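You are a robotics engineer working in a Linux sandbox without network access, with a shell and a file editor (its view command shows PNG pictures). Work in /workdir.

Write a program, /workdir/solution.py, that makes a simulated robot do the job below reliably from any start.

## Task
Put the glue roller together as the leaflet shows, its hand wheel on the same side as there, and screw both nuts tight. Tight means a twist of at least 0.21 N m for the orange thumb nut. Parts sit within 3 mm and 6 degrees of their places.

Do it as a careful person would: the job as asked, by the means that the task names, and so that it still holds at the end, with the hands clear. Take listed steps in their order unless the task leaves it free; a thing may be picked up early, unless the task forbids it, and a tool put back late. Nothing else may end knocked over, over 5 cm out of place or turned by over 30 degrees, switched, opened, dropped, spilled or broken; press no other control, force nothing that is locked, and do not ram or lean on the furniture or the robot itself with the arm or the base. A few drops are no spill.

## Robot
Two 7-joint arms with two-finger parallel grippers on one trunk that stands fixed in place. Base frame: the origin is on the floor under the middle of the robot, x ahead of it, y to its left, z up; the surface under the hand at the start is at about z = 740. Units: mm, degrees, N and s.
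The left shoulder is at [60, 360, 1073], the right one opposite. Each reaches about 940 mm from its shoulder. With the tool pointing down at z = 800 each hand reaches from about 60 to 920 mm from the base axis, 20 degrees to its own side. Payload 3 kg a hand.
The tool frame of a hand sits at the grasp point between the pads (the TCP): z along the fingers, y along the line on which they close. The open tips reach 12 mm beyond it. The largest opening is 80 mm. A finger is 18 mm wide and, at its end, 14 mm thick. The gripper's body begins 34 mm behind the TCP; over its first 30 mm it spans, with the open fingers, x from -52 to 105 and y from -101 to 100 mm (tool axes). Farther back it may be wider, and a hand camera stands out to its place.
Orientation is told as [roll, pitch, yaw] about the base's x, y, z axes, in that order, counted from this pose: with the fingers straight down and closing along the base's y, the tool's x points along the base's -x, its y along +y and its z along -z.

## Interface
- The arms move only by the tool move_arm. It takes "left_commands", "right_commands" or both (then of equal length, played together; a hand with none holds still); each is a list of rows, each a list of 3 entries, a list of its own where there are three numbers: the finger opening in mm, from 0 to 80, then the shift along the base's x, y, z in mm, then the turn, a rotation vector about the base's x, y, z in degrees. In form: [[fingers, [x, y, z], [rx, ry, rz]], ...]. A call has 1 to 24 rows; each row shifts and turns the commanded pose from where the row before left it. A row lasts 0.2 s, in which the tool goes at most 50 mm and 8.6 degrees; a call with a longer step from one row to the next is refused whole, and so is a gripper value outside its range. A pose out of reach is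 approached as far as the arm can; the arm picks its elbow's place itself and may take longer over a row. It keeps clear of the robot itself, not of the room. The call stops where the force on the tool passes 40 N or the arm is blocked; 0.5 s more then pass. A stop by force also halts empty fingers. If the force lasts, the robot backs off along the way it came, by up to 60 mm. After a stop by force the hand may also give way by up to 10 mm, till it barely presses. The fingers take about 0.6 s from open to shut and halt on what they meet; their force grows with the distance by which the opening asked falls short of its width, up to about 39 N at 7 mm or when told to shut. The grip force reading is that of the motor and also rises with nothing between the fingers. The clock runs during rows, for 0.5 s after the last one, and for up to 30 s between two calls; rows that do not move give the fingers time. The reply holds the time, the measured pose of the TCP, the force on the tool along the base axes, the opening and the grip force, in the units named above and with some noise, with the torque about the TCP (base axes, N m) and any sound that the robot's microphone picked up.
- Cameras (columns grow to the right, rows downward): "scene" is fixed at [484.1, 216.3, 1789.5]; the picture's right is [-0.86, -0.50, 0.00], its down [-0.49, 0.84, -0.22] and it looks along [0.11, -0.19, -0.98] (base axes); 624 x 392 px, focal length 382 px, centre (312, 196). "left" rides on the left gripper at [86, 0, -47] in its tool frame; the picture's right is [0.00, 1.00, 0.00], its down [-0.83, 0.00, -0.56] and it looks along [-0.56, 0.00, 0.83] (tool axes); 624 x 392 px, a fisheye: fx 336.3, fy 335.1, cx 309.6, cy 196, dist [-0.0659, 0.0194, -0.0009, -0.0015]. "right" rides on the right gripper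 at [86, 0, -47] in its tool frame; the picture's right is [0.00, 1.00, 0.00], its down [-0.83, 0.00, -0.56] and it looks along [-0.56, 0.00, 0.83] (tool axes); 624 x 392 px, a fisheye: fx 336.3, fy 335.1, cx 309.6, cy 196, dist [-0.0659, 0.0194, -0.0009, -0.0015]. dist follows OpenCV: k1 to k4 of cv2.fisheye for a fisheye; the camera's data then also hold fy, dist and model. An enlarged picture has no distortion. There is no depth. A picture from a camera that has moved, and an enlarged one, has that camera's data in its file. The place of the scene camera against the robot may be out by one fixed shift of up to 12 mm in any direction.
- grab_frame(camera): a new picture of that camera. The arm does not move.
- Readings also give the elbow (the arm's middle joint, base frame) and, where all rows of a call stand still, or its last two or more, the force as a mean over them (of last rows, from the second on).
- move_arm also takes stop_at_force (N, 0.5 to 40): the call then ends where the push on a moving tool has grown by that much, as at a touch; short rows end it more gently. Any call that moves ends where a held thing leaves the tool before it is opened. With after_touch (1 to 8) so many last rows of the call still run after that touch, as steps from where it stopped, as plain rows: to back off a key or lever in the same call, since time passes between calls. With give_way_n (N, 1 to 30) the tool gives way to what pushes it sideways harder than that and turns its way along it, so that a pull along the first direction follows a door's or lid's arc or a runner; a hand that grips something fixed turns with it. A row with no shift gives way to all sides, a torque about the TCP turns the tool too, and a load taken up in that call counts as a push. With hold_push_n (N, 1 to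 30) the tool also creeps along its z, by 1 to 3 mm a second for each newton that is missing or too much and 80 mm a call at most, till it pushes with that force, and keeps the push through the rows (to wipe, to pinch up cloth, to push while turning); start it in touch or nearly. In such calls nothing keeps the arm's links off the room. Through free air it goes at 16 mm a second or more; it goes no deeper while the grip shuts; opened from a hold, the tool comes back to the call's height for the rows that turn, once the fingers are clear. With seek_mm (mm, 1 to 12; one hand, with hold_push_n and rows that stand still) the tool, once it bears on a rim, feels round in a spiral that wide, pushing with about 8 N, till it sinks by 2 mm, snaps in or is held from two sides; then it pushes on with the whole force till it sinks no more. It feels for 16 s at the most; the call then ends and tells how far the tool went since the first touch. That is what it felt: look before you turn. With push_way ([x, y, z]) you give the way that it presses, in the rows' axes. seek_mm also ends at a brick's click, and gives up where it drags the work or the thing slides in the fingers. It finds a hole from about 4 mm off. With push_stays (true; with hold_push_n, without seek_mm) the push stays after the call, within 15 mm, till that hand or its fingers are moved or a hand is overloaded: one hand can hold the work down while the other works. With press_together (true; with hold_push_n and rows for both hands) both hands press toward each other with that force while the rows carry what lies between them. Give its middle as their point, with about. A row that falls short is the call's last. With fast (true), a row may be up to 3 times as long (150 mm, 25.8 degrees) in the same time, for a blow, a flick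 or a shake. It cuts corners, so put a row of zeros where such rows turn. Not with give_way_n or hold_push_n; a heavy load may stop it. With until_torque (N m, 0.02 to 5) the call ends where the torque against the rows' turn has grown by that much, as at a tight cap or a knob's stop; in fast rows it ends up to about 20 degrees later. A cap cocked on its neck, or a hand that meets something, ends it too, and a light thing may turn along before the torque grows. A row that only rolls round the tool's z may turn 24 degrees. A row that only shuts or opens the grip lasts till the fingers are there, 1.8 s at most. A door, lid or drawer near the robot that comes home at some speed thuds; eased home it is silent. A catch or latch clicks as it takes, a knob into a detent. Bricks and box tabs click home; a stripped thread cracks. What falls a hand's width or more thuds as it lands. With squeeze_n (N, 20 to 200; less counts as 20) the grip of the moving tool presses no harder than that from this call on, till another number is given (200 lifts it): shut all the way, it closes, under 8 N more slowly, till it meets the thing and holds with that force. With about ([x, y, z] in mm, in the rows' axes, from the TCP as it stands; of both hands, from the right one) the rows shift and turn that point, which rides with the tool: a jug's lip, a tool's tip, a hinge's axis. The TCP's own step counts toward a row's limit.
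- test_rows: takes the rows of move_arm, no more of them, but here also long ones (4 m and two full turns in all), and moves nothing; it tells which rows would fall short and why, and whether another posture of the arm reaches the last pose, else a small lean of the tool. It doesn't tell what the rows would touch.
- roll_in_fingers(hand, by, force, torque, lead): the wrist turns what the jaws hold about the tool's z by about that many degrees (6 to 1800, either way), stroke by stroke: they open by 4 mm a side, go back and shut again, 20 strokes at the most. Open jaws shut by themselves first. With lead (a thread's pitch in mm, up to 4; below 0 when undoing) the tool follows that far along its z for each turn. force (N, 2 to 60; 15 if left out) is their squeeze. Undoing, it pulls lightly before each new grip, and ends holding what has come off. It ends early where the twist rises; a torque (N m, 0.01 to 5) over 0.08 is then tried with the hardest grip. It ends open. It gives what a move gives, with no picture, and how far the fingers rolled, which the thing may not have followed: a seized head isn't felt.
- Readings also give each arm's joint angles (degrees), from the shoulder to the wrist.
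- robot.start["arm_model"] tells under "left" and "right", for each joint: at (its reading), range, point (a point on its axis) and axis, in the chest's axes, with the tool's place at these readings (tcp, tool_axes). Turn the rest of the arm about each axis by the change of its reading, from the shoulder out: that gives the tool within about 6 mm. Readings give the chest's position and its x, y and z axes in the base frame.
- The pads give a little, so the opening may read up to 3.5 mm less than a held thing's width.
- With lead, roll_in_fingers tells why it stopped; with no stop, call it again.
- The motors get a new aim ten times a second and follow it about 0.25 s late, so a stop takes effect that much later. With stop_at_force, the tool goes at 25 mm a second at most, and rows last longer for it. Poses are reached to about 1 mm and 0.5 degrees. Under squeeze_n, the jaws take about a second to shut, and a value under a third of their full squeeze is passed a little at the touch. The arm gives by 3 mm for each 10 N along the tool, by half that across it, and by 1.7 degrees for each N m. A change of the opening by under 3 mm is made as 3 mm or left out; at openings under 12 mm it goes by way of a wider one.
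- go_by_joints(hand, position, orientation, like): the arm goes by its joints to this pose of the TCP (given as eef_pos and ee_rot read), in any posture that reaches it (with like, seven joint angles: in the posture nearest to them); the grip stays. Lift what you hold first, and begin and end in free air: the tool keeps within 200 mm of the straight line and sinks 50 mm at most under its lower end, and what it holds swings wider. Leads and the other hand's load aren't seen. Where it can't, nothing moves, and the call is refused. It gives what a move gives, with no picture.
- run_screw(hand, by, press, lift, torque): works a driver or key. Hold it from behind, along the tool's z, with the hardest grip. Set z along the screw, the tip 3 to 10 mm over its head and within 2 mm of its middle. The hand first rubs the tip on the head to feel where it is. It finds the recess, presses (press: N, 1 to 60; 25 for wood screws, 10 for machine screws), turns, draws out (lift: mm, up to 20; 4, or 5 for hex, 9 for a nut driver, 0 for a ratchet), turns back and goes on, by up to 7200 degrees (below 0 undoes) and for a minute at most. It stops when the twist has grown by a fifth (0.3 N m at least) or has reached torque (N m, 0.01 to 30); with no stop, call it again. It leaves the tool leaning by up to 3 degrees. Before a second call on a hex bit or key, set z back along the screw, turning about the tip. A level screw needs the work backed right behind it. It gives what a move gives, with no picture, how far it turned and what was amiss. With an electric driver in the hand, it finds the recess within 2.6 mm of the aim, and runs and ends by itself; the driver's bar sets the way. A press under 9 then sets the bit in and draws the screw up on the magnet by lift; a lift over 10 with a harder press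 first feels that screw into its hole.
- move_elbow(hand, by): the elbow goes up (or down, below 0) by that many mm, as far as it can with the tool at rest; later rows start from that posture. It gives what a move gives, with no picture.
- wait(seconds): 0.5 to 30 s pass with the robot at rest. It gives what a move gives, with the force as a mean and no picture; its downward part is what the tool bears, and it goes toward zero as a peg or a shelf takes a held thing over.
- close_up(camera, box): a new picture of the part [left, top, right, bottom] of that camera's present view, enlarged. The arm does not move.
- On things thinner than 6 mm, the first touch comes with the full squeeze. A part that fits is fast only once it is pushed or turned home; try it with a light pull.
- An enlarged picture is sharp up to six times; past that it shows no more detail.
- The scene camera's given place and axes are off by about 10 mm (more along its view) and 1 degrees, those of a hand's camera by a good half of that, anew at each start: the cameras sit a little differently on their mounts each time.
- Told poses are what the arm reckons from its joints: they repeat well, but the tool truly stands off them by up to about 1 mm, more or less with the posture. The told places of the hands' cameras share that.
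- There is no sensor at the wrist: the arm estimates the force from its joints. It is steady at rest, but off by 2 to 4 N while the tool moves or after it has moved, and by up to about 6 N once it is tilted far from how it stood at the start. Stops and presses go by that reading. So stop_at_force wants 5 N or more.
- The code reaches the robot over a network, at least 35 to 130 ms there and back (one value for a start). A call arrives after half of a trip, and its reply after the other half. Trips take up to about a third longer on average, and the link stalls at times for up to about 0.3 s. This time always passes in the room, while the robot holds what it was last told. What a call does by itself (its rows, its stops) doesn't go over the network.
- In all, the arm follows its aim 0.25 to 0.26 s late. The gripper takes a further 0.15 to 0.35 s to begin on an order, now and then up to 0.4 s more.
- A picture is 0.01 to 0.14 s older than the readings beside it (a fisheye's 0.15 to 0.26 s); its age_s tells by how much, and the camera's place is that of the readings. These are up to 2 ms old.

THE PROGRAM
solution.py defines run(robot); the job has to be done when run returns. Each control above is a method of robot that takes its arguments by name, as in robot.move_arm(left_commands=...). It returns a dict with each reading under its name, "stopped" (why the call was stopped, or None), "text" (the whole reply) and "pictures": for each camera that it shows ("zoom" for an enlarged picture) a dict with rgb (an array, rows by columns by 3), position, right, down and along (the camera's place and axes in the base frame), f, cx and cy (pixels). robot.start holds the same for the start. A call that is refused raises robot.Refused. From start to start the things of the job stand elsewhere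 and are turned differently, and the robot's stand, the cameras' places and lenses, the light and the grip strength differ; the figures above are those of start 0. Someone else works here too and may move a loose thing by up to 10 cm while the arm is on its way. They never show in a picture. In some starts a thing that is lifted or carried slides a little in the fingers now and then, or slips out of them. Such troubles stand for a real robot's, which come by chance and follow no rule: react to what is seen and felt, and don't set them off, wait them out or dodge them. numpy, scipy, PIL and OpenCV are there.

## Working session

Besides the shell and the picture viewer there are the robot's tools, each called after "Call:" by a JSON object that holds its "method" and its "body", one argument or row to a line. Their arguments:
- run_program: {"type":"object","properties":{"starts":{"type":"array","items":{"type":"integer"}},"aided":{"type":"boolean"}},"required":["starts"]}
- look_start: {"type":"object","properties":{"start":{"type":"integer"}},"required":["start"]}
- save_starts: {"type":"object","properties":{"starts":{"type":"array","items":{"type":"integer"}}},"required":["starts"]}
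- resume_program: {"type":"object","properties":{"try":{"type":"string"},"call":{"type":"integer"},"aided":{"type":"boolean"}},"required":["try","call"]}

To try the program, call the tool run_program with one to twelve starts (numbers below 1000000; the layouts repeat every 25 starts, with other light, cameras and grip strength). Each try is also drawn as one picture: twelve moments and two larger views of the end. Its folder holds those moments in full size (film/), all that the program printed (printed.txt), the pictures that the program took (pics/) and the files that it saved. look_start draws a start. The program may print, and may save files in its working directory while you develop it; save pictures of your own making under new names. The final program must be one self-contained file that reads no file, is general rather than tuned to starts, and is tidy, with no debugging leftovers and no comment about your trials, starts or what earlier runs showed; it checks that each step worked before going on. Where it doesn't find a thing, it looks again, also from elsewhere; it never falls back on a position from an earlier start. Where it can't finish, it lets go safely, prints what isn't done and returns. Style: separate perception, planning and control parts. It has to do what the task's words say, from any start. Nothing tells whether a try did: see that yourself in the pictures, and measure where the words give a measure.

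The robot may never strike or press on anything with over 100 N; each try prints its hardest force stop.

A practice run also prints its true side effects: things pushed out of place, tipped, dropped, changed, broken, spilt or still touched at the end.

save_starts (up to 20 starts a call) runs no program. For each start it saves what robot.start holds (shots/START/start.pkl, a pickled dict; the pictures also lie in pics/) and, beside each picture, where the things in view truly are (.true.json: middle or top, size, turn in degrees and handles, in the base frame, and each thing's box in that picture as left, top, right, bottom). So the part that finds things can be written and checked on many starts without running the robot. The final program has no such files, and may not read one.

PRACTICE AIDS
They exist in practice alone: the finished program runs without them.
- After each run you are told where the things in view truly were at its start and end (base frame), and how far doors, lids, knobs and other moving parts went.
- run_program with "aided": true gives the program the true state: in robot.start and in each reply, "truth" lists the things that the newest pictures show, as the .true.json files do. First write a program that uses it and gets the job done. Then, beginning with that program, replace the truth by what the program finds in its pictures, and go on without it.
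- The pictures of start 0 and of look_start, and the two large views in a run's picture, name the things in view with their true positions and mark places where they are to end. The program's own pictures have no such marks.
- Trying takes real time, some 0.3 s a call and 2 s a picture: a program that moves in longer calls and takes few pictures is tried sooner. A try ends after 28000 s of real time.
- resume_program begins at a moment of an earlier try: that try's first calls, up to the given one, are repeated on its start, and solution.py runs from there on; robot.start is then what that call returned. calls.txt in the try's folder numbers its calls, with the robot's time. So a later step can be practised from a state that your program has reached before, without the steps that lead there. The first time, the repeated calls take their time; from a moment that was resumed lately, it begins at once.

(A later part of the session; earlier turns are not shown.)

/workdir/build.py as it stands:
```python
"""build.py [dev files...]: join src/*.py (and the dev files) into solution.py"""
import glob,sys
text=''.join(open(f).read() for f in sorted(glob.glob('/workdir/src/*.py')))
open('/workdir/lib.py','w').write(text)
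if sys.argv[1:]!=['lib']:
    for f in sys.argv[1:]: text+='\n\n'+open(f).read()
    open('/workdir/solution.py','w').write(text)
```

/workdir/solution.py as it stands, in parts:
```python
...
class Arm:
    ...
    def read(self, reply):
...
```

```bash
cd /workdir && cat src/60_handling.py
```

```text
# ======================================================================================
# Handling: taking a part, lining it up by sight, putting it in or down
# ======================================================================================
LINED_UP, LEAST_SLIP = 0.45, 0.6
TOUCH, SLIDING = 6.0, 14.0
THREAD_PITCH, THREAD_LENGTH = 1.0, STUD_TOP - POST_TOP - 8
SNUG, TIGHT = 0.3, 0.24
RIDE_UP = 0.7


def press_on(thing, stance):
    """How far past its place a part is lowered, so that the place bears it before the fingers open."""
    return 0.0 if stance.fall else 1.5 + 0.3 * thing.kind.weight


class Handler:
    def __init__(self, bench):
        self.bench = bench

    def take(self, thing, arm, grasp, stance):
        """Check from just above that the thing still lies there, and grip it."""
        bench, kind, thing.pose = self.bench, thing.kind, stance.rest
        arm.set_fingers(stance.opening)
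        bench.travel(arm, backed_off(stance.tool, HOVER))
        picture = arm.photograph(thing.centre, kind.shape.radius + 20)
        match = best_fit(kind, [thing.pose], picture, ON_TABLE if kind.stands else NEARLY, bench.others(thing),
                         (1.5, 4))
        tool = stance.tool
        if match.seen > 0.2:
            if match.score < GOOD_SCORE:
                raise Setback(f"the {kind.name} is not where it was")
            place = on_table(match.pose) if kind.stands else Obstacles(bench.others(thing)).rested(kind, match.pose)
            tool, thing.pose = place @ inverse(thing.pose) @ tool, place
        arm.aim = picture.tool
        if not (arm.feel_to(backed_off(tool, 25)) and arm.feel_to(backed_off(tool, 4)) and arm.feel_to(tool, 1.5, 7)):
            if difference(arm.tool, tool)[0] > 2.5:
                arm.feel_to(backed_off(arm.aim, HOVER))
                raise Setback(f"the fingers met something on their way to the {kind.name}")
            arm.follow([backed_off(arm.tool, 0.8)])
        arm.set_fingers(0)
        arm.load, arm.origin = thing, thing.pose
        arm.grasp = Grasp(inverse(thing.pose) @ arm.tool, max(arm.gap, 8) if grasp.rough else grasp.width)
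        if not arm.holds():
            self.let_go(arm, stance.opening)
            raise Setback(f"the fingers did not close on the {kind.name}")

    def pick_up(self, thing, transfer):
        arm = transfer.arm
        self.take(thing, arm, transfer.grasp, transfer.take)
        start = arm.tool
        try:
            if not (arm.follow([shift(z=6) @ arm.aim], 2) and arm.follow([shift(z=HOVER - 6) @ arm.aim], 10)):
                raise Setback(f"the {thing.kind.name} did not come up")
            if not transfer.grasp.rough:
                self.see_load(arm, arm.photograph(apply(arm.tool, 15 * EZ), thing.kind.shape.radius + 25))
        except Setback:
            if arm.gap > 2:
                arm.feel_to(start, 4, TOUCH)
                self.let_go(arm, min(arm.gap + 8, transfer.take.opening))
            raise

    def see_load(self, arm, picture, least_slip=0.0):
        """Note how the part sits between the pads, where it may have slid or swung."""
        thing, blockers = arm.load, self.bench.others()
        if not arm.holds():
            raise Setback(f"the {thing.kind.name} has left the fingers")
        spread = np.r_[2.0, 2.0, 2.0, np.where(np.abs(arm.grasp.tool[:3, 1]) > 0.7, 3.0, 0.25)]
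        in_hand = inverse(arm.grasp.squared().tool)
        match = best_fit(thing.kind, [picture.tool @ in_hand], picture, spread, blockers)
        if match.score < FAIR_SCORE:
            slips = itertools.product((0, -5, 5), (0, 5, 10), (0, -10, 10, -22, 22))
            starts = [picture.tool @ shift(x, 0, z) @ turn(EY, angle) @ in_hand for x, z, angle in slips]
            match = best_fit(thing.kind, [match.pose] + starts, picture, spread, blockers, (2.0,))
        if match.score < GOOD_SCORE:
            raise Setback(f"the {thing.kind.name} is not in the fingers as it should be")
        thing.pose = picture.tool @ inverse(arm.grasp.tool)
        if picture.apparent_move(thing.solids.corners, thing.pose, match.pose) > least_slip:
            thing.pose, arm.grasp = match.pose, Grasp(inverse(match.pose) @ picture.tool, arm.grasp.width)

    def misfit(self, arm, wanted):
        """The move that would bring the held part to the wanted pose in the frame."""
        picture = arm.photograph(apply(arm.tool, 25 * EZ), 75)
        self.see_load(arm, picture, LEAST_SLIP)
        return self.bench.see_frame(picture, [arm.load]) @ wanted @ inverse(arm.load.pose)

    def line_up(self, arm, step):
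        """Bring the held part over its seat, correcting by sight; give the stance and the way left to go."""
        bench, thing, planned = self.bench, arm.load, None
        for count in range(7):
            if planned is None or max(difference(planned.tool, arm.grasp.tool) / np.array([1.5, 3])) > 1:
                planned, stance = arm.grasp, plan_leaving(arm, arm.grasp, seat_site(step, bench.frame, bench.others()))
                if stance is None:
                    raise Setback(f"the {thing.kind.name} can't go in as it is held")
                entry = inverse(bench.frame.pose) @ shift(z=step.entry) @ stance.rest
                bench.travel(arm, raised(shift(z=step.entry) @ stance.rest @ planned.tool, arm.bodies()))
                move = self.misfit(arm, entry)
                continue
            goal = move @ arm.aim
            if not arm.follow([shift(z=max(arm.aim[2, 3] - goal[2, 3], 0)) @ goal], 5) or not arm.feel_to(goal):
                raise Setback(f"the {thing.kind.name} met something above its place")
            move = self.misfit(arm, entry)
            corners = apply(thing.pose, thing.solids.corners)
            lower = corners[corners[:, 2] < corners[:, 2].min() + 8]
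            misses = (apply(move, lower) - lower) @ bench.frame.pose[:3, :2]
            miss = max(np.abs(misses).max() / (1 + thing.kind.shape.radius // 40), 0.7 * abs(misses[:, 0].mean()))
            if miss < LINED_UP + 0.06 * count:
                return stance, thing.pose[2, 3] - (move @ thing.pose)[2, 3] + step.entry - stance.fall
        raise Setback(f"the {thing.kind.name} could not be lined up")

    def lower(self, arm, depth, beyond, force=TOUCH, aside=np.zeros(3)):
        """Sink by that much and a little more, slowly at both ends; give how much of the depth is left."""
        start, level, end = arm.aim, arm.tool[2, 3], depth + beyond
        in_slot = max(force, SLIDING) if depth > 30 else force
        for until, step, limit in ((min(end, 7), 1.0, force), (depth - 3, 4.0, in_slot), (end, 1.0, in_slot)):
            goal = pose(aside * (until > 7) - until * EZ) @ start
            if goal[2, 3] < arm.aim[2, 3] - 0.2 and not arm.feel_to(goal, step, limit):
                break
        return depth - (level - arm.tool[2, 3])

    def let_go(self, arm, opening):
        arm.set_fingers(opening)
        arm.load = None
        if not arm.feel_to(backed_off(arm.aim, HOVER)):
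            raise Setback("the fingers caught on their way out")

    def put_in(self, arm, step):
        """Lower the held part onto its seat; where it sticks, draw it back and line it up anew."""
        thing = arm.load
        for count in range(4):
            stance, depth = self.line_up(arm, step)
            start, aside = arm.tool, (1 + count / 2) * step.aside * self.bench.frame.pose[:3, 0]
            left = self.lower(arm, depth, press_on(thing, stance), TOUCH + 1 + 2.5 * count, aside)
            if not arm.holds():
                raise Setback(f"the {thing.kind.name} has left the fingers")
            if left < 1.7:
                self.let_go(arm, stance.opening)
                thing.pose = stance.rest
                return
            arm.feel_to(start, 3, 20)
        raise Setback(f"the {thing.kind.name} sticks on its way in")

    def set_on_stud(self, arm, step):
        _, depth = self.line_up(arm, step)
        if np.linalg.norm(arm.grasp.tool[:2, 3]) > 1.5:
            raise Setback("the thumb nut is not in the middle of the fingers")
        if abs(self.lower(arm, depth, 0.0) - THREAD_LENGTH + 0.5) > 1.8 or not arm.holds():
            raise Setback("the thumb nut did not come to rest on its stud")

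    def screw_down(self, arm, thing, step):
        """Turn a nut that stands on its stud, between the fingers, till it is down on the bar and tight."""
        by = 450.0
        for _ in range(8):
            arm.screw(by=by, lead=THREAD_PITCH, torque=SNUG)
            arm.load = None
            height = self.centre_on_nut(arm, thing, step)
            for _ in range(2 * (height < 1.3)):
                if (twist := self.tighten(arm, thing)) > TIGHT:
                    print(f"A thumb nut is tight: it bore {twist:.2f} N m.")
                    return self.let_go(arm, arm.opening)
            by = min(360 * max(height + 0.7, 0.5) / THREAD_PITCH, 1800)
        raise Setback("the thumb nut does not get tight")

    def tighten(self, arm, thing):
        """Turn a nut with the hardest grip till the pads, having lain flat on it, ride up its knurls.
        Give the twist that this took, or 0 if the nut turned freely all the way."""
        start, opening = arm.aim, arm.opening
        stroke = plan_stroke(arm, Obstacles(self.bench.others(thing)))
        if not (stroke and arm.follow(stroke[:1])):
            raise Setback("the hand has no room to turn the thumb nut")
        arm.set_fingers(0)
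        first_gap, gaps, loaded, ridden_up = arm.gap, [], [], False
        while len(gaps) + 1 < len(stroke) and not ridden_up and arm.follow([stroke[len(gaps) + 1]]):
            gaps.append(arm.gap)
            loaded.append(arm.moment[2])
            ridden_up = min(gaps) < first_gap + 0.1 and arm.gap > min(gaps) + RIDE_UP
        arm.set_fingers(opening)
        idle = []
        for tool in stroke[:len(gaps)][:-5:-1]:
            arm.follow([tool])
            idle.append(arm.moment[2])
        arm.follow([start])
        return np.mean(loaded[-4:]) - np.mean(idle) if ridden_up else 0.0

    def centre_on_nut(self, arm, thing, step):
        """Bring the open fingers squarely round a nut on its stud; give its height over the bar."""
        picture = arm.photograph(apply(arm.tool, 20 * EZ), 65)
        seat = self.bench.see_frame(picture) @ step.seat
        starts = [shift(z=height) @ seat @ turn(EZ, angle) for height in (0, 3, 6) for angle in (0, 10, 20)]
        match = best_fit(NUT, starts, picture, NEARLY, self.bench.others(thing), (1.5,))
        x, y, height = apply(inverse(seat), match.pose[:3, 3])
        if match.score < GOOD_SCORE or np.hypot(x, y) > 2.5:
            thing.step = None
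            raise Setback("the thumb nut is not on its stud")
        thing.pose, thing.step, arm.aim = match.pose, step, picture.tool
        level = align(picture.tool[:3, 2], -EZ) @ picture.tool
        arm.follow([pose(apply(seat, (0, 0, height + arm.grasp.tool[2, 3])), level[:3, :3])], 3)
        return height

    def put_down(self, arm, sites):
        """Set the held part down on the first of these sites that allows it."""
        thing = arm.load
        for site in sites:
            stance = plan_leaving(arm, arm.grasp, site)
            if stance and plan_route(arm, site.obstacles, shift(z=15) @ stance.tool):
                break
        else:
            raise Setback(f"there is no room to put the {thing.kind.name} down")
        self.bench.travel(arm, shift(z=15) @ stance.tool)
        self.lower(arm, 15.0, press_on(thing, stance))
        thing.pose = stance.rest
        self.let_go(arm, stance.opening)

    def rake(self, thing, arm, tool, move):
        """Press the shut fingers lightly on a part and draw it along."""
        arm.set_fingers(0)
        self.bench.travel(arm, shift(z=15) @ tool)
        self.lower(arm, 15.0, 2.0)
        arm.follow([pose(move) @ arm.aim], 4, stop_at_force=20)
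        thing.pose = pose(move) @ thing.pose
        arm.feel_to(shift(z=HOVER) @ arm.aim)

    def drag(self, arm, grasp, stance, poses):
        frame = self.bench.frame
        self.take(frame, arm, grasp, stance)
        arm.load, start = None, arm.aim
        way = [pose(start[:3, 3] - (poses[0] @ grasp.tool)[:3, 3]) @ place @ grasp.tool for place in poses[1:]]
        arm.follow(way, 5.0, stop_at_force=32)
        self.bench.set_frame(arm.tool @ inverse(arm.grasp.tool))
        self.let_go(arm, stance.opening)
        self.bench.measure_frame(arm, 3)
```

```bash
cd /workdir && cat src/70_job.py
```

```text
# ======================================================================================
# The job
# ======================================================================================
class Job:
    def __init__(self, robot):
        self.bench = Bench(robot)
        self.handler = Handler(self.bench)
        self.handled = None
        self.steps_left = list(STEPS)

    def do(self):
        self.persist(self.bench.survey, 3)
        self.persist(self.bring_frame_near, 8)
        for step in STEPS:
            self.persist(partial(self.advance, step), 10)
            self.steps_left.remove(step)

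    def withdraw(self):
        """Set down whatever is held, and take the hands away."""
        for action in (self.free_hands, *(partial(self.bench.park, arm) for arm in self.bench.arms)):
            try:
                action()
            except Setback as setback:
                print(f"Setback: {setback}.")

    def persist(self, action, tries):
        """Repeat an action till it says that it is done, putting things straight after each setback."""
        upset = False
        for _ in range(tries):
            try:
                if upset:
                    self.recover()
                upset = False
                if action():
                    return
            except Setback as setback:
                print(f"Setback: {setback}.")
                upset = True
        raise Hopeless("too many tries")

    def recover(self):
        self.free_hands()
        self.bench.forget(self.handled)
        self.handled = None
        if self.bench.all_of(FRAME):
            self.bench.check_frame()

    def free_hands(self):
        bench = self.bench
        for arm in bench.arms:
            arm.settle()
            if arm.load and arm.gap > 2:
                self.handler.put_down(arm, refuges(arm, bench.others()))
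            elif arm.load:
                arm.load.pose, arm.load = arm.tool, None

    def arm_for(self, *kinds):
        things = self.bench.all_of(*kinds) or [self.bench.frame]
        return self.bench.nearest_arm(np.mean([thing.centre for thing in things], 0))

    def bring_frame_near(self):
        """Give the frame one pull toward the robot; True once no pull helps any more."""
        bench = self.bench
        pull = Dragging(bench.frame, bench.others(bench.frame), self.arm_for(NUT, BAR, CAP),
                        self.arm_for(STEEL, RUBBER)).plan()
        if pull:
            self.handler.drag(*pull)
        return pull is None

    def advance(self, step):
        """Take a part to its seat or, where that can't be done in one go, to a better place; True once it is in."""
        bench, handler = self.bench, self.handler
        for thing in bench.things:
            if thing.step is step:
                return self.finish_nut(thing)
        plans = {thing: plan_transfer(bench.arms, grasps_of(step.kind), lying_site(thing, bench.others(thing)),
                                      seat_site(step, bench.frame, bench.others(thing)))
                 for thing in bench.loose(step.kind)}
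        thing = self.handled = min(plans, key=lambda thing: plans[thing].cost if plans[thing] else np.inf)
        if plans[thing] is None:
            self.restage(thing)
            return False
        arm = plans[thing].arm
        handler.pick_up(thing, plans[thing])
        if step.kind is NUT:
            handler.set_on_stud(arm, step)
            handler.screw_down(arm, thing, step)
            return True
        handler.put_in(arm, step)
        return bench.inspect(arm, thing, step)

    def finish_nut(self, thing):
        """Go back to a nut that is on its thread but not yet tight."""
        site = lying_site(thing, self.bench.others(thing))
        site.most_lean = 4.0
        plan = plan_transfer(self.bench.arms, grasps_of(NUT), site, site)
        if plan is None:
            raise Setback("the thumb nut is out of reach")
        self.handler.take(thing, plan.arm, plan.grasp, plan.take)
        plan.arm.load = None
        self.handler.screw_down(plan.arm, thing, thing.step)
        return True

    def restage(self, thing):
        bench, handler = self.bench, self.handler
        setting = bench.arms, thing, bench.others(thing), bench.nearest_arm(thing.centre).kinematics.shoulder
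        if plan := plan_restaging(*setting):
            transfer, site = plan
            handler.pick_up(thing, transfer)
            handler.put_down(transfer.arm, [site])
        elif plan := plan_raking(*setting):
            handler.rake(thing, *plan)
        else:
            raise Setback(f"there is no way to take the {thing.kind.name}")
        bench.forget(thing)


def run(robot):
    job = Job(robot)
    try:
        job.do()
    except Exception as reason:
        print(f"Giving up: {reason}.")
    job.withdraw()
    if job.steps_left:
        print("Not done: " + ", ".join(step.kind.name for step in job.steps_left) + ".")
    else:
        print("The glue roller is put together and both nuts are tight.")
```

```bash
cd /workdir && cat hooks.py ex_job.py && python3 build.py hooks.py ex_job.py && python3 -c "import ast;ast.parse(open('solution.py').read())"
```

```text
# ---- development hooks (never in the final file)
import pickle as _pickle, time as _time, sys as _sys, traceback as _tb
np.set_printoptions(precision=1, suppress=True, linewidth=200)
_LOG = dict(pictures=[], events=[], truth={})
_T0 = _time.time()
if __name__ != 'lib': _sys.stdout = open('log.txt', 'w', buffering=1)
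_STATE = dict(calls=0, time=0.0)
def _show(T): return f'{T[:3,3]} {Rotation.from_matrix(T[:3,:3]).as_euler("xyz",degrees=True)}'
def _say(*a): print(f'[{_STATE["calls"]} {_STATE["time"]:.0f}s r{_time.time()-_T0:.0f}]', *a, flush=True)
class _Spy:
    def __init__(s, robot):
        s._r = robot; s.start = robot.start; s.Refused = robot.Refused; s._note(robot.start)
        s.start = dict(s.start); s.start['pictures'] = dict(s.start.get('pictures') or {})
        for side in ('left', 'right'): s.start['pictures'].setdefault(side, dict(f=1, cx=0, cy=0, position=[0, 0, 0], right=[1, 0, 0], down=[0, 1, 0], along=[0, 0, 1]))
    def _note(s, r):
        for t in r.get('truth', []) or []:
            _LOG['truth'][(t['name'], tuple(t['centre']))] = (_STATE['calls'], t)
    def __getattr__(s, n):
        f = getattr(s._r, n)
        def g(**k):
            r = f(**k); _STATE['calls'] += 1; _STATE['time'] = r.get('time', _STATE['time']); s._note(r)
            if n == 'go_by_joints': _say('UNWIND')
            if r.get('stopped'): _say('STOPPED', n, r['stopped'][:150].replace('the force on the tool changed by as much as was asked; the commanded pose now lies on the row', 'touch|').split('|')[0])
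            for l in r['text'].split('\n'):
                if n == 'move_elbow' or 'joints allow' in l or not l.strip() or l[:30] in (r.get('stopped') or ''): continue
                if ': ' not in l[:26] and n != 'close_up' or 'sound' in l or 'reach' in l: _say('   TEXT', l[:400])
            return r
        return g
_photograph = Arm.photograph
def _photo(self, point, radius):
    p = _photograph(self, point, radius); p.number = len(_LOG['pictures'])
    _LOG['pictures'].append(dict(call=_STATE['calls'], side=self.side, told=p.told, tool=p.tool, gap=self.gap, focal=p.focal, middle=p.middle,
        point=np.array(point), radius=radius, correction=self.camera.correction.copy(), certainty=self.camera.certainty.copy(), aim=self.aim, read=self.tool, mount=self.camera.mount, cast=self.camera.cast))
    return p
Arm.photograph = _photo
_fit, _search, _calibrate = fit, search, calibrate
_DEPTH = [0]
def _record(what, kind, m, pictures, **k):
    _LOG['events'].append(dict(what=what, kind=kind.name, pose=m.pose.copy(), score=m.score, seen=m.seen, tint=m.tint, pictures=[p.number for p in pictures], **k))
    _say(f'  {what} {kind.name} p{[p.number for p in pictures]} {m.score:.2f} seen {m.seen:.2f} tint {m.tint:.2f} {_show(m.pose)}', k.get('note', ''))
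def fit(kind, start, pictures, *a, **k):
    m = _fit(kind, start, pictures, *a, **k)
    if not _DEPTH[0]:
        d = inverse(start) @ m.pose
        _record('fit', kind, m, pictures, start=start.copy(), note=f'moved {d[:3,3]} {rotation_vector(d)}')
    return m
def search(kind, seeds, pictures, *a, **k):
    _DEPTH[0] += 1
    try: m = _search(kind, seeds, pictures, *a, **k)
    finally: _DEPTH[0] -= 1
    _record('search', kind, m, pictures, seeds=np.array(seeds))
    return m
_best_fit = best_fit
def best_fit(kind, starts, picture, *a, **k):
    _DEPTH[0] += 1
    try: m = _best_fit(kind, starts, picture, *a, **k)
    finally: _DEPTH[0] -= 1
    d = inverse(starts[0]) @ m.pose
    _record('best', kind, m, [picture], start=starts[0].copy(), note=f'n{len(starts)} moved {d[:3,3]} {rotation_vector(d)}')
    return m
def calibrate(pictures, *a):
    m = _calibrate(pictures, *a); c = pictures[0].camera; sd = np.sqrt(np.diag(np.linalg.inv(c.certainty)))
    _say('calibrated', c.correction[:3, 3], rotation_vector(c.correction), 'sd', sd[:3], np.degrees(sd[3:]), 'cast', 100 * c.cast)
    return m
_patches_in = Bench.patches_in
def _pi(self, tiles):
    r = _patches_in(self, tiles); pictures = [t.pictures[0] for t in tiles]
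    _LOG['events'].append(dict(what='patches', pictures=[p.number for p in pictures], things=[(t.kind.name, t.pose.copy()) for t in self.others()]))
    _say('patches', ' | '.join(f'{p.colour} {p.centre[0]:.0f},{p.centre[1]:.0f} a{p.area:.0f}' for p in r))
    return r
Bench.patches_in = _pi
def _dump(bench):
    _LOG['things'] = [(t.kind.name, t.pose, STEPS.index(t.step) if t.step else None) for t in bench.things]
    _LOG['cameras'] = {a.side: (a.camera.correction, a.camera.certainty, a.camera.mount) for a in bench.arms}
    _pickle.dump(_LOG, open('log.pkl', 'wb'))
_STATES = {}
def _state(bench, name):
    _STATES[name] = dict(call=_STATE['calls'], things=[(t.kind.name, t.pose.copy(), STEPS.index(t.step) if t.step else None) for t in bench.things],
        arms={a.side: dict(camera=dict(a.camera.__dict__), aim=a.aim, opening=a.opening, load=bench.things.index(a.load) if a.load else None,
              grasp=a.grasp and (a.grasp.tool, a.grasp.width), origin=a.origin) for a in bench.arms})
    _LOG['states'] = _STATES; _LOG.setdefault('first', _STATES[name]['things']); _say('STATE', name); _dump(bench)
def _restore(bench, blob):
    import base64
    s = _pickle.loads(base64.b64decode(blob)); kinds = {k.name: k for k in (FRAME, LEAFLET, *BOARDS, *PARTS)}
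    bench.things = [Thing(kinds[n], T, STEPS[k] if k is not None else None) for n, T, k in s['things']]; _STATE['calls'] = s['call']
    for a in bench.arms:
        d = s['arms'][a.side]; a.camera.__dict__.update(d['camera']); a.aim, a.opening = (d['aim'], d['opening']) if d['aim'] is not None else (a.aim, a.opening)
        a.load = bench.things[d['load']] if d['load'] is not None else None; a.grasp = d['grasp'] and Grasp(*d['grasp']); a.origin = d.get('origin')
def _wrap(cls, name, before=None, after=None):
    f = getattr(cls, name)
    def g(*a, **k):
        if before: _say(name, before(*a, **k))
        r = f(*a, **k)
        try:
            if after: _say(name, '->', after(r, *a, **k))
        except Exception as e: _say('hook', name, e)
        return r
    setattr(cls, name, g)
def _lean(T): return f'{angle_between(T[:3,2],-EZ):.0f}'
_wrap(Handler, 'take', lambda s, t, arm, g, st: f'{t.kind.name} {t.centre} {arm.side} w{g.width:.0f} tcp{g.tool[:3,3]} lean {_lean(st.tool)} open {st.opening:.0f} cost {g.cost:.1f}+{st.cost:.1f}',
      lambda r, s, t, arm, g, st: f'gap {arm.gap} F{arm.force} M{arm.moment} tcp{arm.grasp.tool[:3,3]}')
_wrap(Handler, 'pick_up', None, lambda r, s, t, p: f'gap {p.arm.gap} F{p.arm.force} M{p.arm.moment} tcp{p.arm.grasp.tool[:3,3]} {rotation_vector(p.arm.grasp.tool @ DOWN)} x{t.pose[:3,0]}')
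_wrap(Handler, 'line_up', None, lambda r, s, arm, step: f'{step.kind.name} lean {_lean(r[0].tool)} fall {r[0].fall:.1f} open {r[0].opening:.0f} cost {r[0].cost:.1f} depth {r[1]:.1f}')
_wrap(Handler, 'put_down', lambda s, arm, st: arm.load.kind.name, lambda r, s, arm, st: f'{arm.tool[:3,3]}')
_wrap(Handler, 'misfit', None, lambda m, s, arm, *a: f'{apply(m, arm.load.centre) - arm.load.centre} {rotation_vector(m)}')
_wrap(Handler, 'lower', None, lambda r, s, arm, d, *a: f'{d:.1f} left {r:.1f} F{arm.force}')
_wrap(Handler, 'drag', lambda s, arm, g, st, poses: f'{flat(poses[0])} to {flat(poses[-1])}', lambda r, s, *a: f'{flat(s.bench.frame.pose)}')
_wrap(Handler, 'rake', lambda s, t, arm, tool, move: f'{t.kind.name} {t.centre} {move} lean {_lean(tool)}')
_wrap(Handler, 'tighten', None, lambda r, *a: f'{r:.2f}')
_wrap(Handler, 'centre_on_nut', None, lambda r, *a: f'{r:.1f}')
_wrap(Arm, 'screw', None, lambda r, s, **k: f"{k['by']:.0f} {k['torque']} " + ' '.join(l for l in s.report.split('\n') if l.startswith(('fingers rolled', 'strokes'))) + f' F{s.force}')
_wrap(Bench, 'inspect', None, lambda r, s, arm, t, step: f'{t.kind.name} {r}')
_send = Arm._send
def _snd(self, rows, **o):
    r = _send(self, rows, **o)
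    with open('moves.txt', 'a') as f:
        print(_STATE['calls'], self.side[0], len(rows), np.sum([x[1] for x in rows], 0).round(1), np.sum([x[2] for x in rows], 0).round(1), 'open', round(rows[-1][0]), o, '| at', self.tool[:3, 3], 'lag', (self.tool[:3, 3] - self.aim[:3, 3]).round(1),
              rotation_vector(self.tool @ inverse(self.aim)).round(1), 'F', self.force, 'M', self.moment, self.moment[2], 'gap', self.gap, 'q', self.joints.round().astype(int), (self.stopped or '')[:20], file=f)
    return r
Arm._send = _snd
def run(robot):
    job = Job(_Spy(robot)); bench = job.bench
    try:
        if '_BLOB' in globals(): _restore(bench, _BLOB)
        else: job.persist(bench.survey, 3)
        _state(bench, 'surveyed')
        if not any(t.step for t in bench.things): job.persist(job.bring_frame_near, 8)
        _state(bench, 'dragged')
        for k, step in enumerate(STEPS):
            if not any(t.step is step for t in bench.things):
                job.persist(partial(job.advance, step), 10 if '_BLOB' not in globals() else 6)
                _state(bench, f'step{k}')
            job.steps_left.remove(step)
    except Exception:
        _tb.print_exc(file=_sys.stdout, limit=-3)
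    try: job.withdraw()
    except Exception: _tb.print_exc(file=_sys.stdout, limit=-3)
    _dump(bench)
    _say('left', len(job.steps_left))
```

Call:
{"method": "run_program", "body": {
  "starts": [19,20,21,22,23,24]
}}

```text
start 19: the program ran to its end; ended at 1702 s after 863 calls; force stops 0; side effects: none; picture: runs/033_start19/film.png
truly, at the start (base frame, mm): glue roller frame middle [740.0, -28.0, 804.0], turned -109.0 degrees; glue trough middle [568.0, 363.0, 763.0], turned 68.0 degrees; steel glue roller middle [864.0, 344.0, 766.0], turned -127.0 degrees; rubber pressure roller middle [700.0, 295.0, 772.0], turned -89.0 degrees; bronze bottom bearing middle [740.0, -193.0, 757.0], turned -94.0 degrees; tall nylon bearing middle [846.0, -199.0, 766.0], turned 73.0 degrees; blue cap bearing middle [848.0, -297.0, 754.0], turned -120.0 degrees; bridge bar middle [734.0, -254.0, 752.0], turned 83.0 degrees; bronze bottom bearing middle [706.0, -397.0, 757.0], turned 143.0 degrees; tall nylon bearing middle [767.0, -305.0, 769.0], turned 153.0 degrees; blue cap bearing middle [849.0, -356.0, 754.0], turned -40.0 degrees; bridge bar middle [616.0, -373.0, 752.0], turned -102.0 degrees; feed table middle [640.0, -248.0, 760.0], turned -100.0 degrees; orange thumb nut middle [713.0, -340.0, 756.0], turned -20.0 degrees; orange thumb nut middle [544.0, -302.0, 748.0], turned -79.0 degrees; bearing board middle [708.0, -290.0, 744.0], turned -90.0 degrees
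truly, at the end (base frame, mm): glue roller frame middle [661.0, -10.0, 804.0], turned -68.0 degrees; glue trough middle [678.0, -3.0, 765.0], turned 112.0 degrees; steel glue roller middle [683.0, -15.0, 792.0], turned -68.0 degrees; rubber pressure roller middle [678.0, -3.0, 835.0], turned -68.0 degrees; bronze bottom bearing middle [652.0, 64.0, 783.0], turned -68.0 degrees; tall nylon bearing middle [705.0, -71.0, 813.0], turned 112.0 degrees; blue cap bearing middle [651.0, 64.0, 844.0], turned -68.0 degrees; bridge bar middle [652.0, 63.0, 857.0], turned 112.0 degrees; bronze bottom bearing middle [705.0, -70.0, 783.0], turned 112.0 degrees; tall nylon bearing middle [651.0, 64.0, 813.0], turned 112.0 degrees; blue cap bearing middle [705.0, -70.0, 844.0], turned 111.0 degrees; bridge bar middle [705.0, -70.0, 857.0], turned 112.0 degrees; feed table middle [624.0, -24.0, 817.0], turned -68.0 degrees; orange thumb nut middle [670.0, 71.0, 869.0], turned 63.0 degrees; orange thumb nut middle [724.0, -62.0, 869.0], turned 34.0 degrees

start 20: the program ran to its end; ended at 1719 s after 869 calls; force stops 0; side effects: none; picture: runs/033_start20/film.png
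truly, at the start (base frame, mm): glue roller frame middle [756.0, -77.0, 804.0], turned -78.0 degrees; glue trough middle [610.0, 147.0, 763.0], turned -16.0 degrees; steel glue roller middle [789.0, 178.0, 778.0], turned -89.0 degrees; rubber pressure roller middle [701.0, 189.0, 772.0], turned -89.0 degrees; bronze bottom bearing middle [713.0, -247.0, 757.0], turned -90.0 degrees; tall nylon bearing middle [796.0, -247.0, 769.0], turned -90.0 degrees; blue cap bearing middle [562.0, -376.0, 752.0], turned 64.0 degrees; bridge bar middle [639.0, -385.0, 752.0], turned 86.0 degrees; bronze bottom bearing middle [854.0, -365.0, 753.0], turned -54.0 degrees; tall nylon bearing middle [717.0, -420.0, 769.0], turned -50.0 degrees; blue cap bearing middle [765.0, -421.0, 757.0], turned 4.0 degrees; bridge bar middle [571.0, -457.0, 748.0], turned -172.0 degrees; feed table middle [577.0, -281.0, 760.0], turned -31.0 degrees; orange thumb nut middle [822.0, -421.0, 756.0], turned -17.0 degrees; orange thumb nut middle [732.0, -314.0, 756.0], turned -25.0 degrees; bearing board middle [708.0, -340.0, 744.0], turned -90.0 degrees
truly, at the end (base frame, mm): glue roller frame middle [661.0, -63.0, 804.0], turned -87.0 degrees; glue trough middle [679.0, -62.0, 765.0], turned 92.0 degrees; steel glue roller middle [680.0, -75.0, 792.0], turned -87.0 degrees; rubber pressure roller middle [679.0, -62.0, 835.0], turned -87.0 degrees; bronze bottom bearing middle [676.0, 10.0, 783.0], turned 93.0 degrees; tall nylon bearing middle [683.0, -134.0, 813.0], turned -87.0 degrees; blue cap bearing middle [683.0, -134.0, 844.0], turned -87.0 degrees; bridge bar middle [676.0, 10.0, 857.0], turned -87.0 degrees; bronze bottom bearing middle [683.0, -134.0, 783.0], turned 93.0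 degrees; tall nylon bearing middle [675.0, 10.0, 813.0], turned -87.0 degrees; blue cap bearing middle [675.0, 10.0, 844.0], turned -87.0 degrees; bridge bar middle [683.0, -134.0, 857.0], turned 93.0 degrees; feed table middle [622.0, -65.0, 817.0], turned -87.0 degrees; orange thumb nut middle [703.0, -133.0, 869.0], turned 71.0 degrees; orange thumb nut middle [696.0, 11.0, 869.0], turned -19.0 degrees; base unit drawer middle [200.0, 691.0, 739.0], slid to 0.0 (shut 0.0, open 445.0)
truly, parts that move: base unit drawer slides from 0 (shut) to 445 (open) mm: 0 at the start, 0 to 0 on the way, 0 at the end

start 21: the program ran to its end; ended at 1609 s after 823 calls; force stops 0; side effects: none; picture: runs/033_start21/film.png
truly, at the start (base frame, mm): glue roller frame middle [770.0, 4.0, 804.0], turned -90.0 degrees; glue trough middle [575.0, 244.0, 763.0], turned 158.0 degrees; steel glue roller middle [785.0, 257.0, 778.0], turned -89.0 degrees; rubber pressure roller middle [696.0, 268.0, 772.0], turned -89.0 degrees; bronze bottom bearing middle [739.0, -210.0, 757.0], turned -106.0 degrees; tall nylon bearing middle [877.0, -124.0, 761.0], turned 28.0 degrees; blue cap bearing middle [770.0, -365.0, 757.0], turned 146.0 degrees; bridge bar middle [692.0, -378.0, 752.0], turned -84.0 degrees; bronze bottom bearing middle [619.0, -348.0, 757.0], turned 84.0 degrees; tall nylon bearing middle [796.0, -259.0, 769.0], turned -90.0 degrees; blue cap bearing middle [562.0, -410.0, 753.0], turned -90.0 degrees; bridge bar middle [872.0, -360.0, 744.0], turned 123.0 degrees; feed table middle [604.0, -236.0, 760.0], turned -12.0 degrees; orange thumb nut middle [547.0, -351.0, 748.0], turned -150.0 degrees; orange thumb nut middle [700.0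, -302.0, 756.0], turned -105.0 degrees; bearing board middle [708.0, -290.0, 744.0], turned -90.0 degrees
truly, at the end (base frame, mm): glue roller frame middle [663.0, -11.0, 804.0], turned -71.0 degrees; glue trough middle [681.0, -5.0, 765.0], turned -71.0 degrees; steel glue roller middle [685.0, -17.0, 792.0], turned -71.0 degrees; rubber pressure roller middle [681.0, -5.0, 835.0], turned -71.0 degrees; bronze bottom bearing middle [657.0, 63.0, 783.0], turned 109.0 degrees; tall nylon bearing middle [704.0, -73.0, 813.0], turned 109.0 degrees; blue cap bearing middle [657.0, 64.0, 844.0], turned 109.0 degrees; bridge bar middle [657.0, 63.0, 857.0], turned 109.0 degrees; bronze bottom bearing middle [704.0, -73.0, 783.0], turned -71.0 degrees; tall nylon bearing middle [657.0, 63.0, 813.0], turned -71.0 degrees; blue cap bearing middle [704.0, -73.0, 844.0], turned -71.0 degrees; bridge bar middle [704.0, -72.0, 857.0], turned 109.0 degrees; feed table middle [626.0, -23.0, 817.0], turned -71.0 degrees; orange thumb nut middle [723.0, -66.0, 869.0], turned 65.0 degrees; orange thumb nut middle [677.0, 70.0, 869.0], turned -20.0 degrees

start 22: the program ran to its end; ended at 1429 s after 722 calls; force stops 0; side effects: none; picture: runs/033_start22/film.png
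truly, at the start (base frame, mm): glue roller frame middle [791.0, -89.0, 804.0], turned -82.0 degrees; glue trough middle [625.0, 308.0, 763.0], turned 83.0 degrees; steel glue roller middle [835.0, 233.0, 770.0], turned -153.0 degrees; rubber pressure roller middle [701.0, 221.0, 772.0], turned -100.0 degrees; bronze bottom bearing middle [634.0, -503.0, 749.0], turned 70.0 degrees; tall nylon bearing middle [827.0, -254.0, 769.0], turned -75.0 degrees; blue cap bearing middle [864.0, -406.0, 749.0], turned 47.0 degrees; bridge bar middle [735.0, -398.0, 752.0], turned -78.0 degrees; bronze bottom bearing middle [736.0, -343.0, 757.0], turned -114.0 degrees; tall nylon bearing middle [799.0, -434.0, 769.0], turned -6.0 degrees; blue cap bearing middle [677.0, -371.0, 757.0], turned -9.0 degrees; bridge bar middle [561.0, -465.0, 749.0], turned -94.0 degrees; feed table middle [651.0, -258.0, 760.0], turned 96.0 degrees; orange thumb nut middle [546.0, -354.0, 748.0], turned 149.0 degrees; orange thumb nut middle [592.0, -421.0, 756.0], turned -36.0 degrees; roller board middle [697.0, 212.0, 761.0], turned -100.0 degrees
truly, at the end (base frame, mm): glue roller frame middle [666.0, -46.0, 804.0], turned -86.0 degrees; glue trough middle [684.0, -45.0, 765.0], turned 94.0 degrees; steel glue roller middle [685.0, -58.0, 792.0], turned -86.0 degrees; rubber pressure roller middle [684.0, -45.0, 835.0], turned -86.0 degrees; bronze bottom bearing middle [689.0, -117.0, 783.0], turned -86.0 degrees; tall nylon bearing middle [689.0, -117.0, 813.0], turned -86.0 degrees; blue cap bearing middle [689.0, -116.0, 844.0], turned 94.0 degrees; bridge bar middle [678.0, 27.0, 857.0], turned -86.0 degrees; bronze bottom bearing middle [679.0, 27.0, 783.0], turned 94.0 degrees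; tall nylon bearing middle [679.0, 28.0, 813.0], turned -86.0 degrees; blue cap bearing middle [678.0, 28.0, 844.0], turned 94.0 degrees; bridge bar middle [689.0, -116.0, 857.0], turned -86.0 degrees; feed table middle [626.0, -49.0, 817.0], turned -86.0 degrees; orange thumb nut middle [709.0, -115.0, 869.0], turned -103.0 degrees; orange thumb nut middle [699.0, 29.0, 869.0], turned 46.0 degrees; base unit drawer middle [200.0, 691.0, 739.0], slid to 0.0 (shut 0.0, open 445.0)
truly, parts that move: base unit drawer slides from 0 (shut) to 445 (open) mm: 0 at the start, 0 to 0 on the way, 0 at the end

start 23: the program ran to its end; ended at 4734 s after 2776 calls; force stops 0; side effects: none; picture: runs/033_start23/film.png
truly, at the start (base frame, mm): glue roller frame middle [774.0, -14.0, 804.0], turned -78.0 degrees; glue trough middle [611.0, 223.0, 763.0], turned 115.0 degrees; steel glue roller middle [860.0, 277.0, 769.0], turned -21.0 degrees; rubber pressure roller middle [705.0, 259.0, 772.0], turned -88.0 degrees; bronze bottom bearing middle [756.0, -422.0, 755.0], turned 45.0 degrees; tall nylon bearing middle [810.0, -133.0, 755.0], turned -71.0 degrees; blue cap bearing middle [869.0, -313.0, 749.0], turned 91.0 degrees; bridge bar middle [756.0, -259.0, 752.0], turned 6.0 degrees; bronze bottom bearing middle [713.0, -318.0, 757.0], turned 5.0 degrees; tall nylon bearing middle [887.0, -366.0, 761.0], turned -92.0 degrees; blue cap bearing middle [833.0, -249.0, 757.0], turned 159.0 degrees; bridge bar middle [681.0, -374.0, 752.0], turned -77.0 degrees; feed table middle [628.0, -197.0, 760.0], turned 101.0 degrees; orange thumb nut middle [587.0, -328.0, 756.0], turned 167.0 degrees; orange thumb nut middle [557.0, -414.0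, 748.0], turned -65.0 degrees; roller board middle [704.0, 249.0, 761.0], turned -88.0 degrees
truly, at the end (base frame, mm): glue roller frame middle [677.0, -15.0, 804.0], turned -57.0 degrees; glue trough middle [692.0, -5.0, 765.0], turned 123.0 degrees; steel glue roller middle [699.0, -16.0, 792.0], turned -57.0 degrees; rubber pressure roller middle [693.0, -5.0, 835.0], turned -57.0 degrees; bronze bottom bearing middle [731.0, -66.0, 783.0], turned 123.0 degrees; tall nylon bearing middle [732.0, -66.0, 813.0], turned -57.0 degrees; blue cap bearing middle [731.0, -66.0, 844.0], turned 123.0 degrees; bridge bar middle [653.0, 56.0, 857.0], turned -57.0 degrees; bronze bottom bearing middle [653.0, 56.0, 783.0], turned -57.0 degrees; tall nylon bearing middle [653.0, 56.0, 813.0], turned -57.0 degrees; blue cap bearing middle [653.0, 56.0, 844.0], turned 123.0 degrees; bridge bar middle [731.0, -66.0, 857.0], turned -57.0 degrees; feed table middle [628.0, -197.0, 760.0], turned 101.0 degrees; orange thumb nut middle [670.0, 67.0, 874.0], turned 108.0 degrees; orange thumb nut middle [745.0, -314.0, 756.0], turned 16.0 degrees

start 24: the program ran to its end; ended at 2071 s after 1092 calls; force stops 0; side effects: none; picture: runs/033_start24/film.png
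truly, at the start (base frame, mm): glue roller frame middle [738.0, 30.0, 804.0], turned -90.0 degrees; glue trough middle [579.0, 331.0, 763.0], turned -148.0 degrees; steel glue roller middle [792.0, 297.0, 778.0], turned -94.0 degrees; rubber pressure roller middle [705.0, 315.0, 772.0], turned -94.0 degrees; bronze bottom bearing middle [793.0, -397.0, 749.0], turned -90.0 degrees; tall nylon bearing middle [838.0, -19.0, 761.0], turned -169.0 degrees; blue cap bearing middle [866.0, -253.0, 749.0], turned 42.0 degrees; bridge bar middle [801.0, -264.0, 752.0], turned -151.0 degrees; bronze bottom bearing middle [539.0, -258.0, 749.0], turned -120.0 degrees; tall nylon bearing middle [846.0, -324.0, 766.0], turned -89.0 degrees; blue cap bearing middle [739.0, -291.0, 757.0], turned -139.0 degrees; bridge bar middle [690.0, -358.0, 752.0], turned 97.0 degrees; feed table middle [590.0, -140.0, 760.0], turned 43.0 degrees; orange thumb nut middle [651.0, -244.0, 756.0], turned 117.0 degrees; orange thumb nut middle [617.0, -313.0, 756.0], turned -129.0 degrees; roller board middle [703.0, 305.0, 761.0], turned -94.0 degrees
truly, at the end (base frame, mm): glue roller frame middle [664.0, 23.0, 804.0], turned -63.0 degrees; glue trough middle [680.0, 31.0, 765.0], turned -63.0 degrees; steel glue roller middle [686.0, 19.0, 792.0], turned -63.0 degrees; rubber pressure roller middle [680.0, 31.0, 835.0], turned -63.0 degrees; bronze bottom bearing middle [713.0, -33.0, 783.0], turned -63.0 degrees; tall nylon bearing middle [714.0, -33.0, 813.0], turned -63.0 degrees; blue cap bearing middle [713.0, -33.0, 844.0], turned 117.0 degrees; bridge bar middle [648.0, 95.0, 857.0], turned 117.0 degrees; bronze bottom bearing middle [647.0, 95.0, 783.0], turned -63.0 degrees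; tall nylon bearing middle [648.0, 95.0, 813.0], turned -63.0 degrees; blue cap bearing middle [648.0, 95.0, 844.0], turned 117.0 degrees; bridge bar middle [713.0, -33.0, 857.0], turned 117.0 degrees; feed table middle [629.0, 5.0, 817.0], turned -63.0 degrees; orange thumb nut middle [666.0, 105.0, 869.0], turned -145.0 degrees; orange thumb nut middle [731.0, -24.0, 869.0], turned -25.0 degrees
```

```bash
cd /workdir && python3 summ.py 033 | cut -c1-2500
```

```text
033_start19 calls 863 real 1175 step13 | drag ; drag ; 216:stuck glue trough 2.4/7.3 ; 231:stuck glue trough 2.7/6.8 ; 246:stuck glue trough 2.4/7.1 ; 257:stuck glue trough 2.6/7.2 ; 257:!the glue trough sticks on its way in. ; 259:down(glue trough) ; 331:!the bronze bearing is not where it was. ; 489:down(nylon bearing) ; 610:down(blue cap) ; T0.61 ; T0.58 ; left 0 | low frame p67:0.49,p69:0.51,p70:0.49,p72:0.49 bronze bearing p87:0.01
033_start20 calls 869 real 1220 step13 | drag ; drag ; drag ; 253:lineup6(glue trough) ; 312:down(bronze bearing) ; 500:!the blue cap is not where it was. ; 565:down(blue cap) ; T0.60 ; 753:!the thumb nut is not in the fingers as it should be. ; 753:down(thumb nut) ; T0.58 ; left 0 | low frame p70:0.53,p72:0.52,p73:0.54,p74:0.53 blue cap p115:0.04 thumb nut p159:0.35,p159:0.35
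033_start21 calls 823 real 1142 step13 | drag ; drag ; 384:down(nylon bearing) ; T0.42 ; 645:!the fingers did not close on the thumb nut. ; 687:down(thumb nut) ; 720:down(thumb nut) ; T0.36 ; left 0 | low frame p133:0.51,p158:0.52
033_start22 calls 722 real 1104 step13 | drag ; drag ; 466:down(blue cap) ; T0.51 ; T0.49 ; left 0 | low frame p81:0.50,p134:0.46,p143:0.52
033_start23 calls 2776 real 2469 step10 | drag ; drag ; 387:!the fingers met something on their way to the nylon bearing. ; 426:down(nylon bearing) ; 598:lineup5(bridge bar) ; 668:!the frame is not where it was. ; 888:!the thumb nut met something above its place. ; 890:down(thumb nut) ; 1135:!the thumb nut met something above its place. ; 1137:down(thumb nut) ; 1376:!the thumb nut met something above its place. ; 1378:down(thumb nut) ; 1609:!the thumb nut met something above its place. ; 1611:down(thumb nut) ; 1856:!the thumb nut met something above its place. ; 1858:down(thumb nut) ; 2074:!the thumb nut met something above its place. ; 2076:down(thumb nut) ; 2313:!the thumb nut met something above its place. ; 2315:down(thumb nut) ; 2541:!the thumb nut met something above its place. ; 2543:down(thumb nut) ; 2764:!the thumb nut met something above its place. ; !!<run_path>.Hopeless: too many tries ; 2766:down(thumb nut) ; left 3 | low frame p151:0.43
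033_start24 calls 1092 real 1439 step13 | drag ; drag ; drag ; drag ; drag ; 443:stuck nylon bearing 2.3/60.5 ; 454:stuck nylon bearing 3.0/60.7 ; 454:!the nylon bearing can't go in as it is held. ; 457:down(nylon bearing) ; 507:!the nylon bearing can't go in as it is held. ; 507:down(nylon bearing) ; 555:!the nylon bearing can't go in as it is held. ; 555:down(nylon bearing) ; 599:!the nylon bearing can't go in as it is held. ; 599:down(nylon bearing) ; 683:down(nylon bearing) ; 804:down(blue cap) ; 829:!the blue cap is not where it was. ; T0.59 ; T0.57 ; left 0 | low blue cap p174:0.00
```

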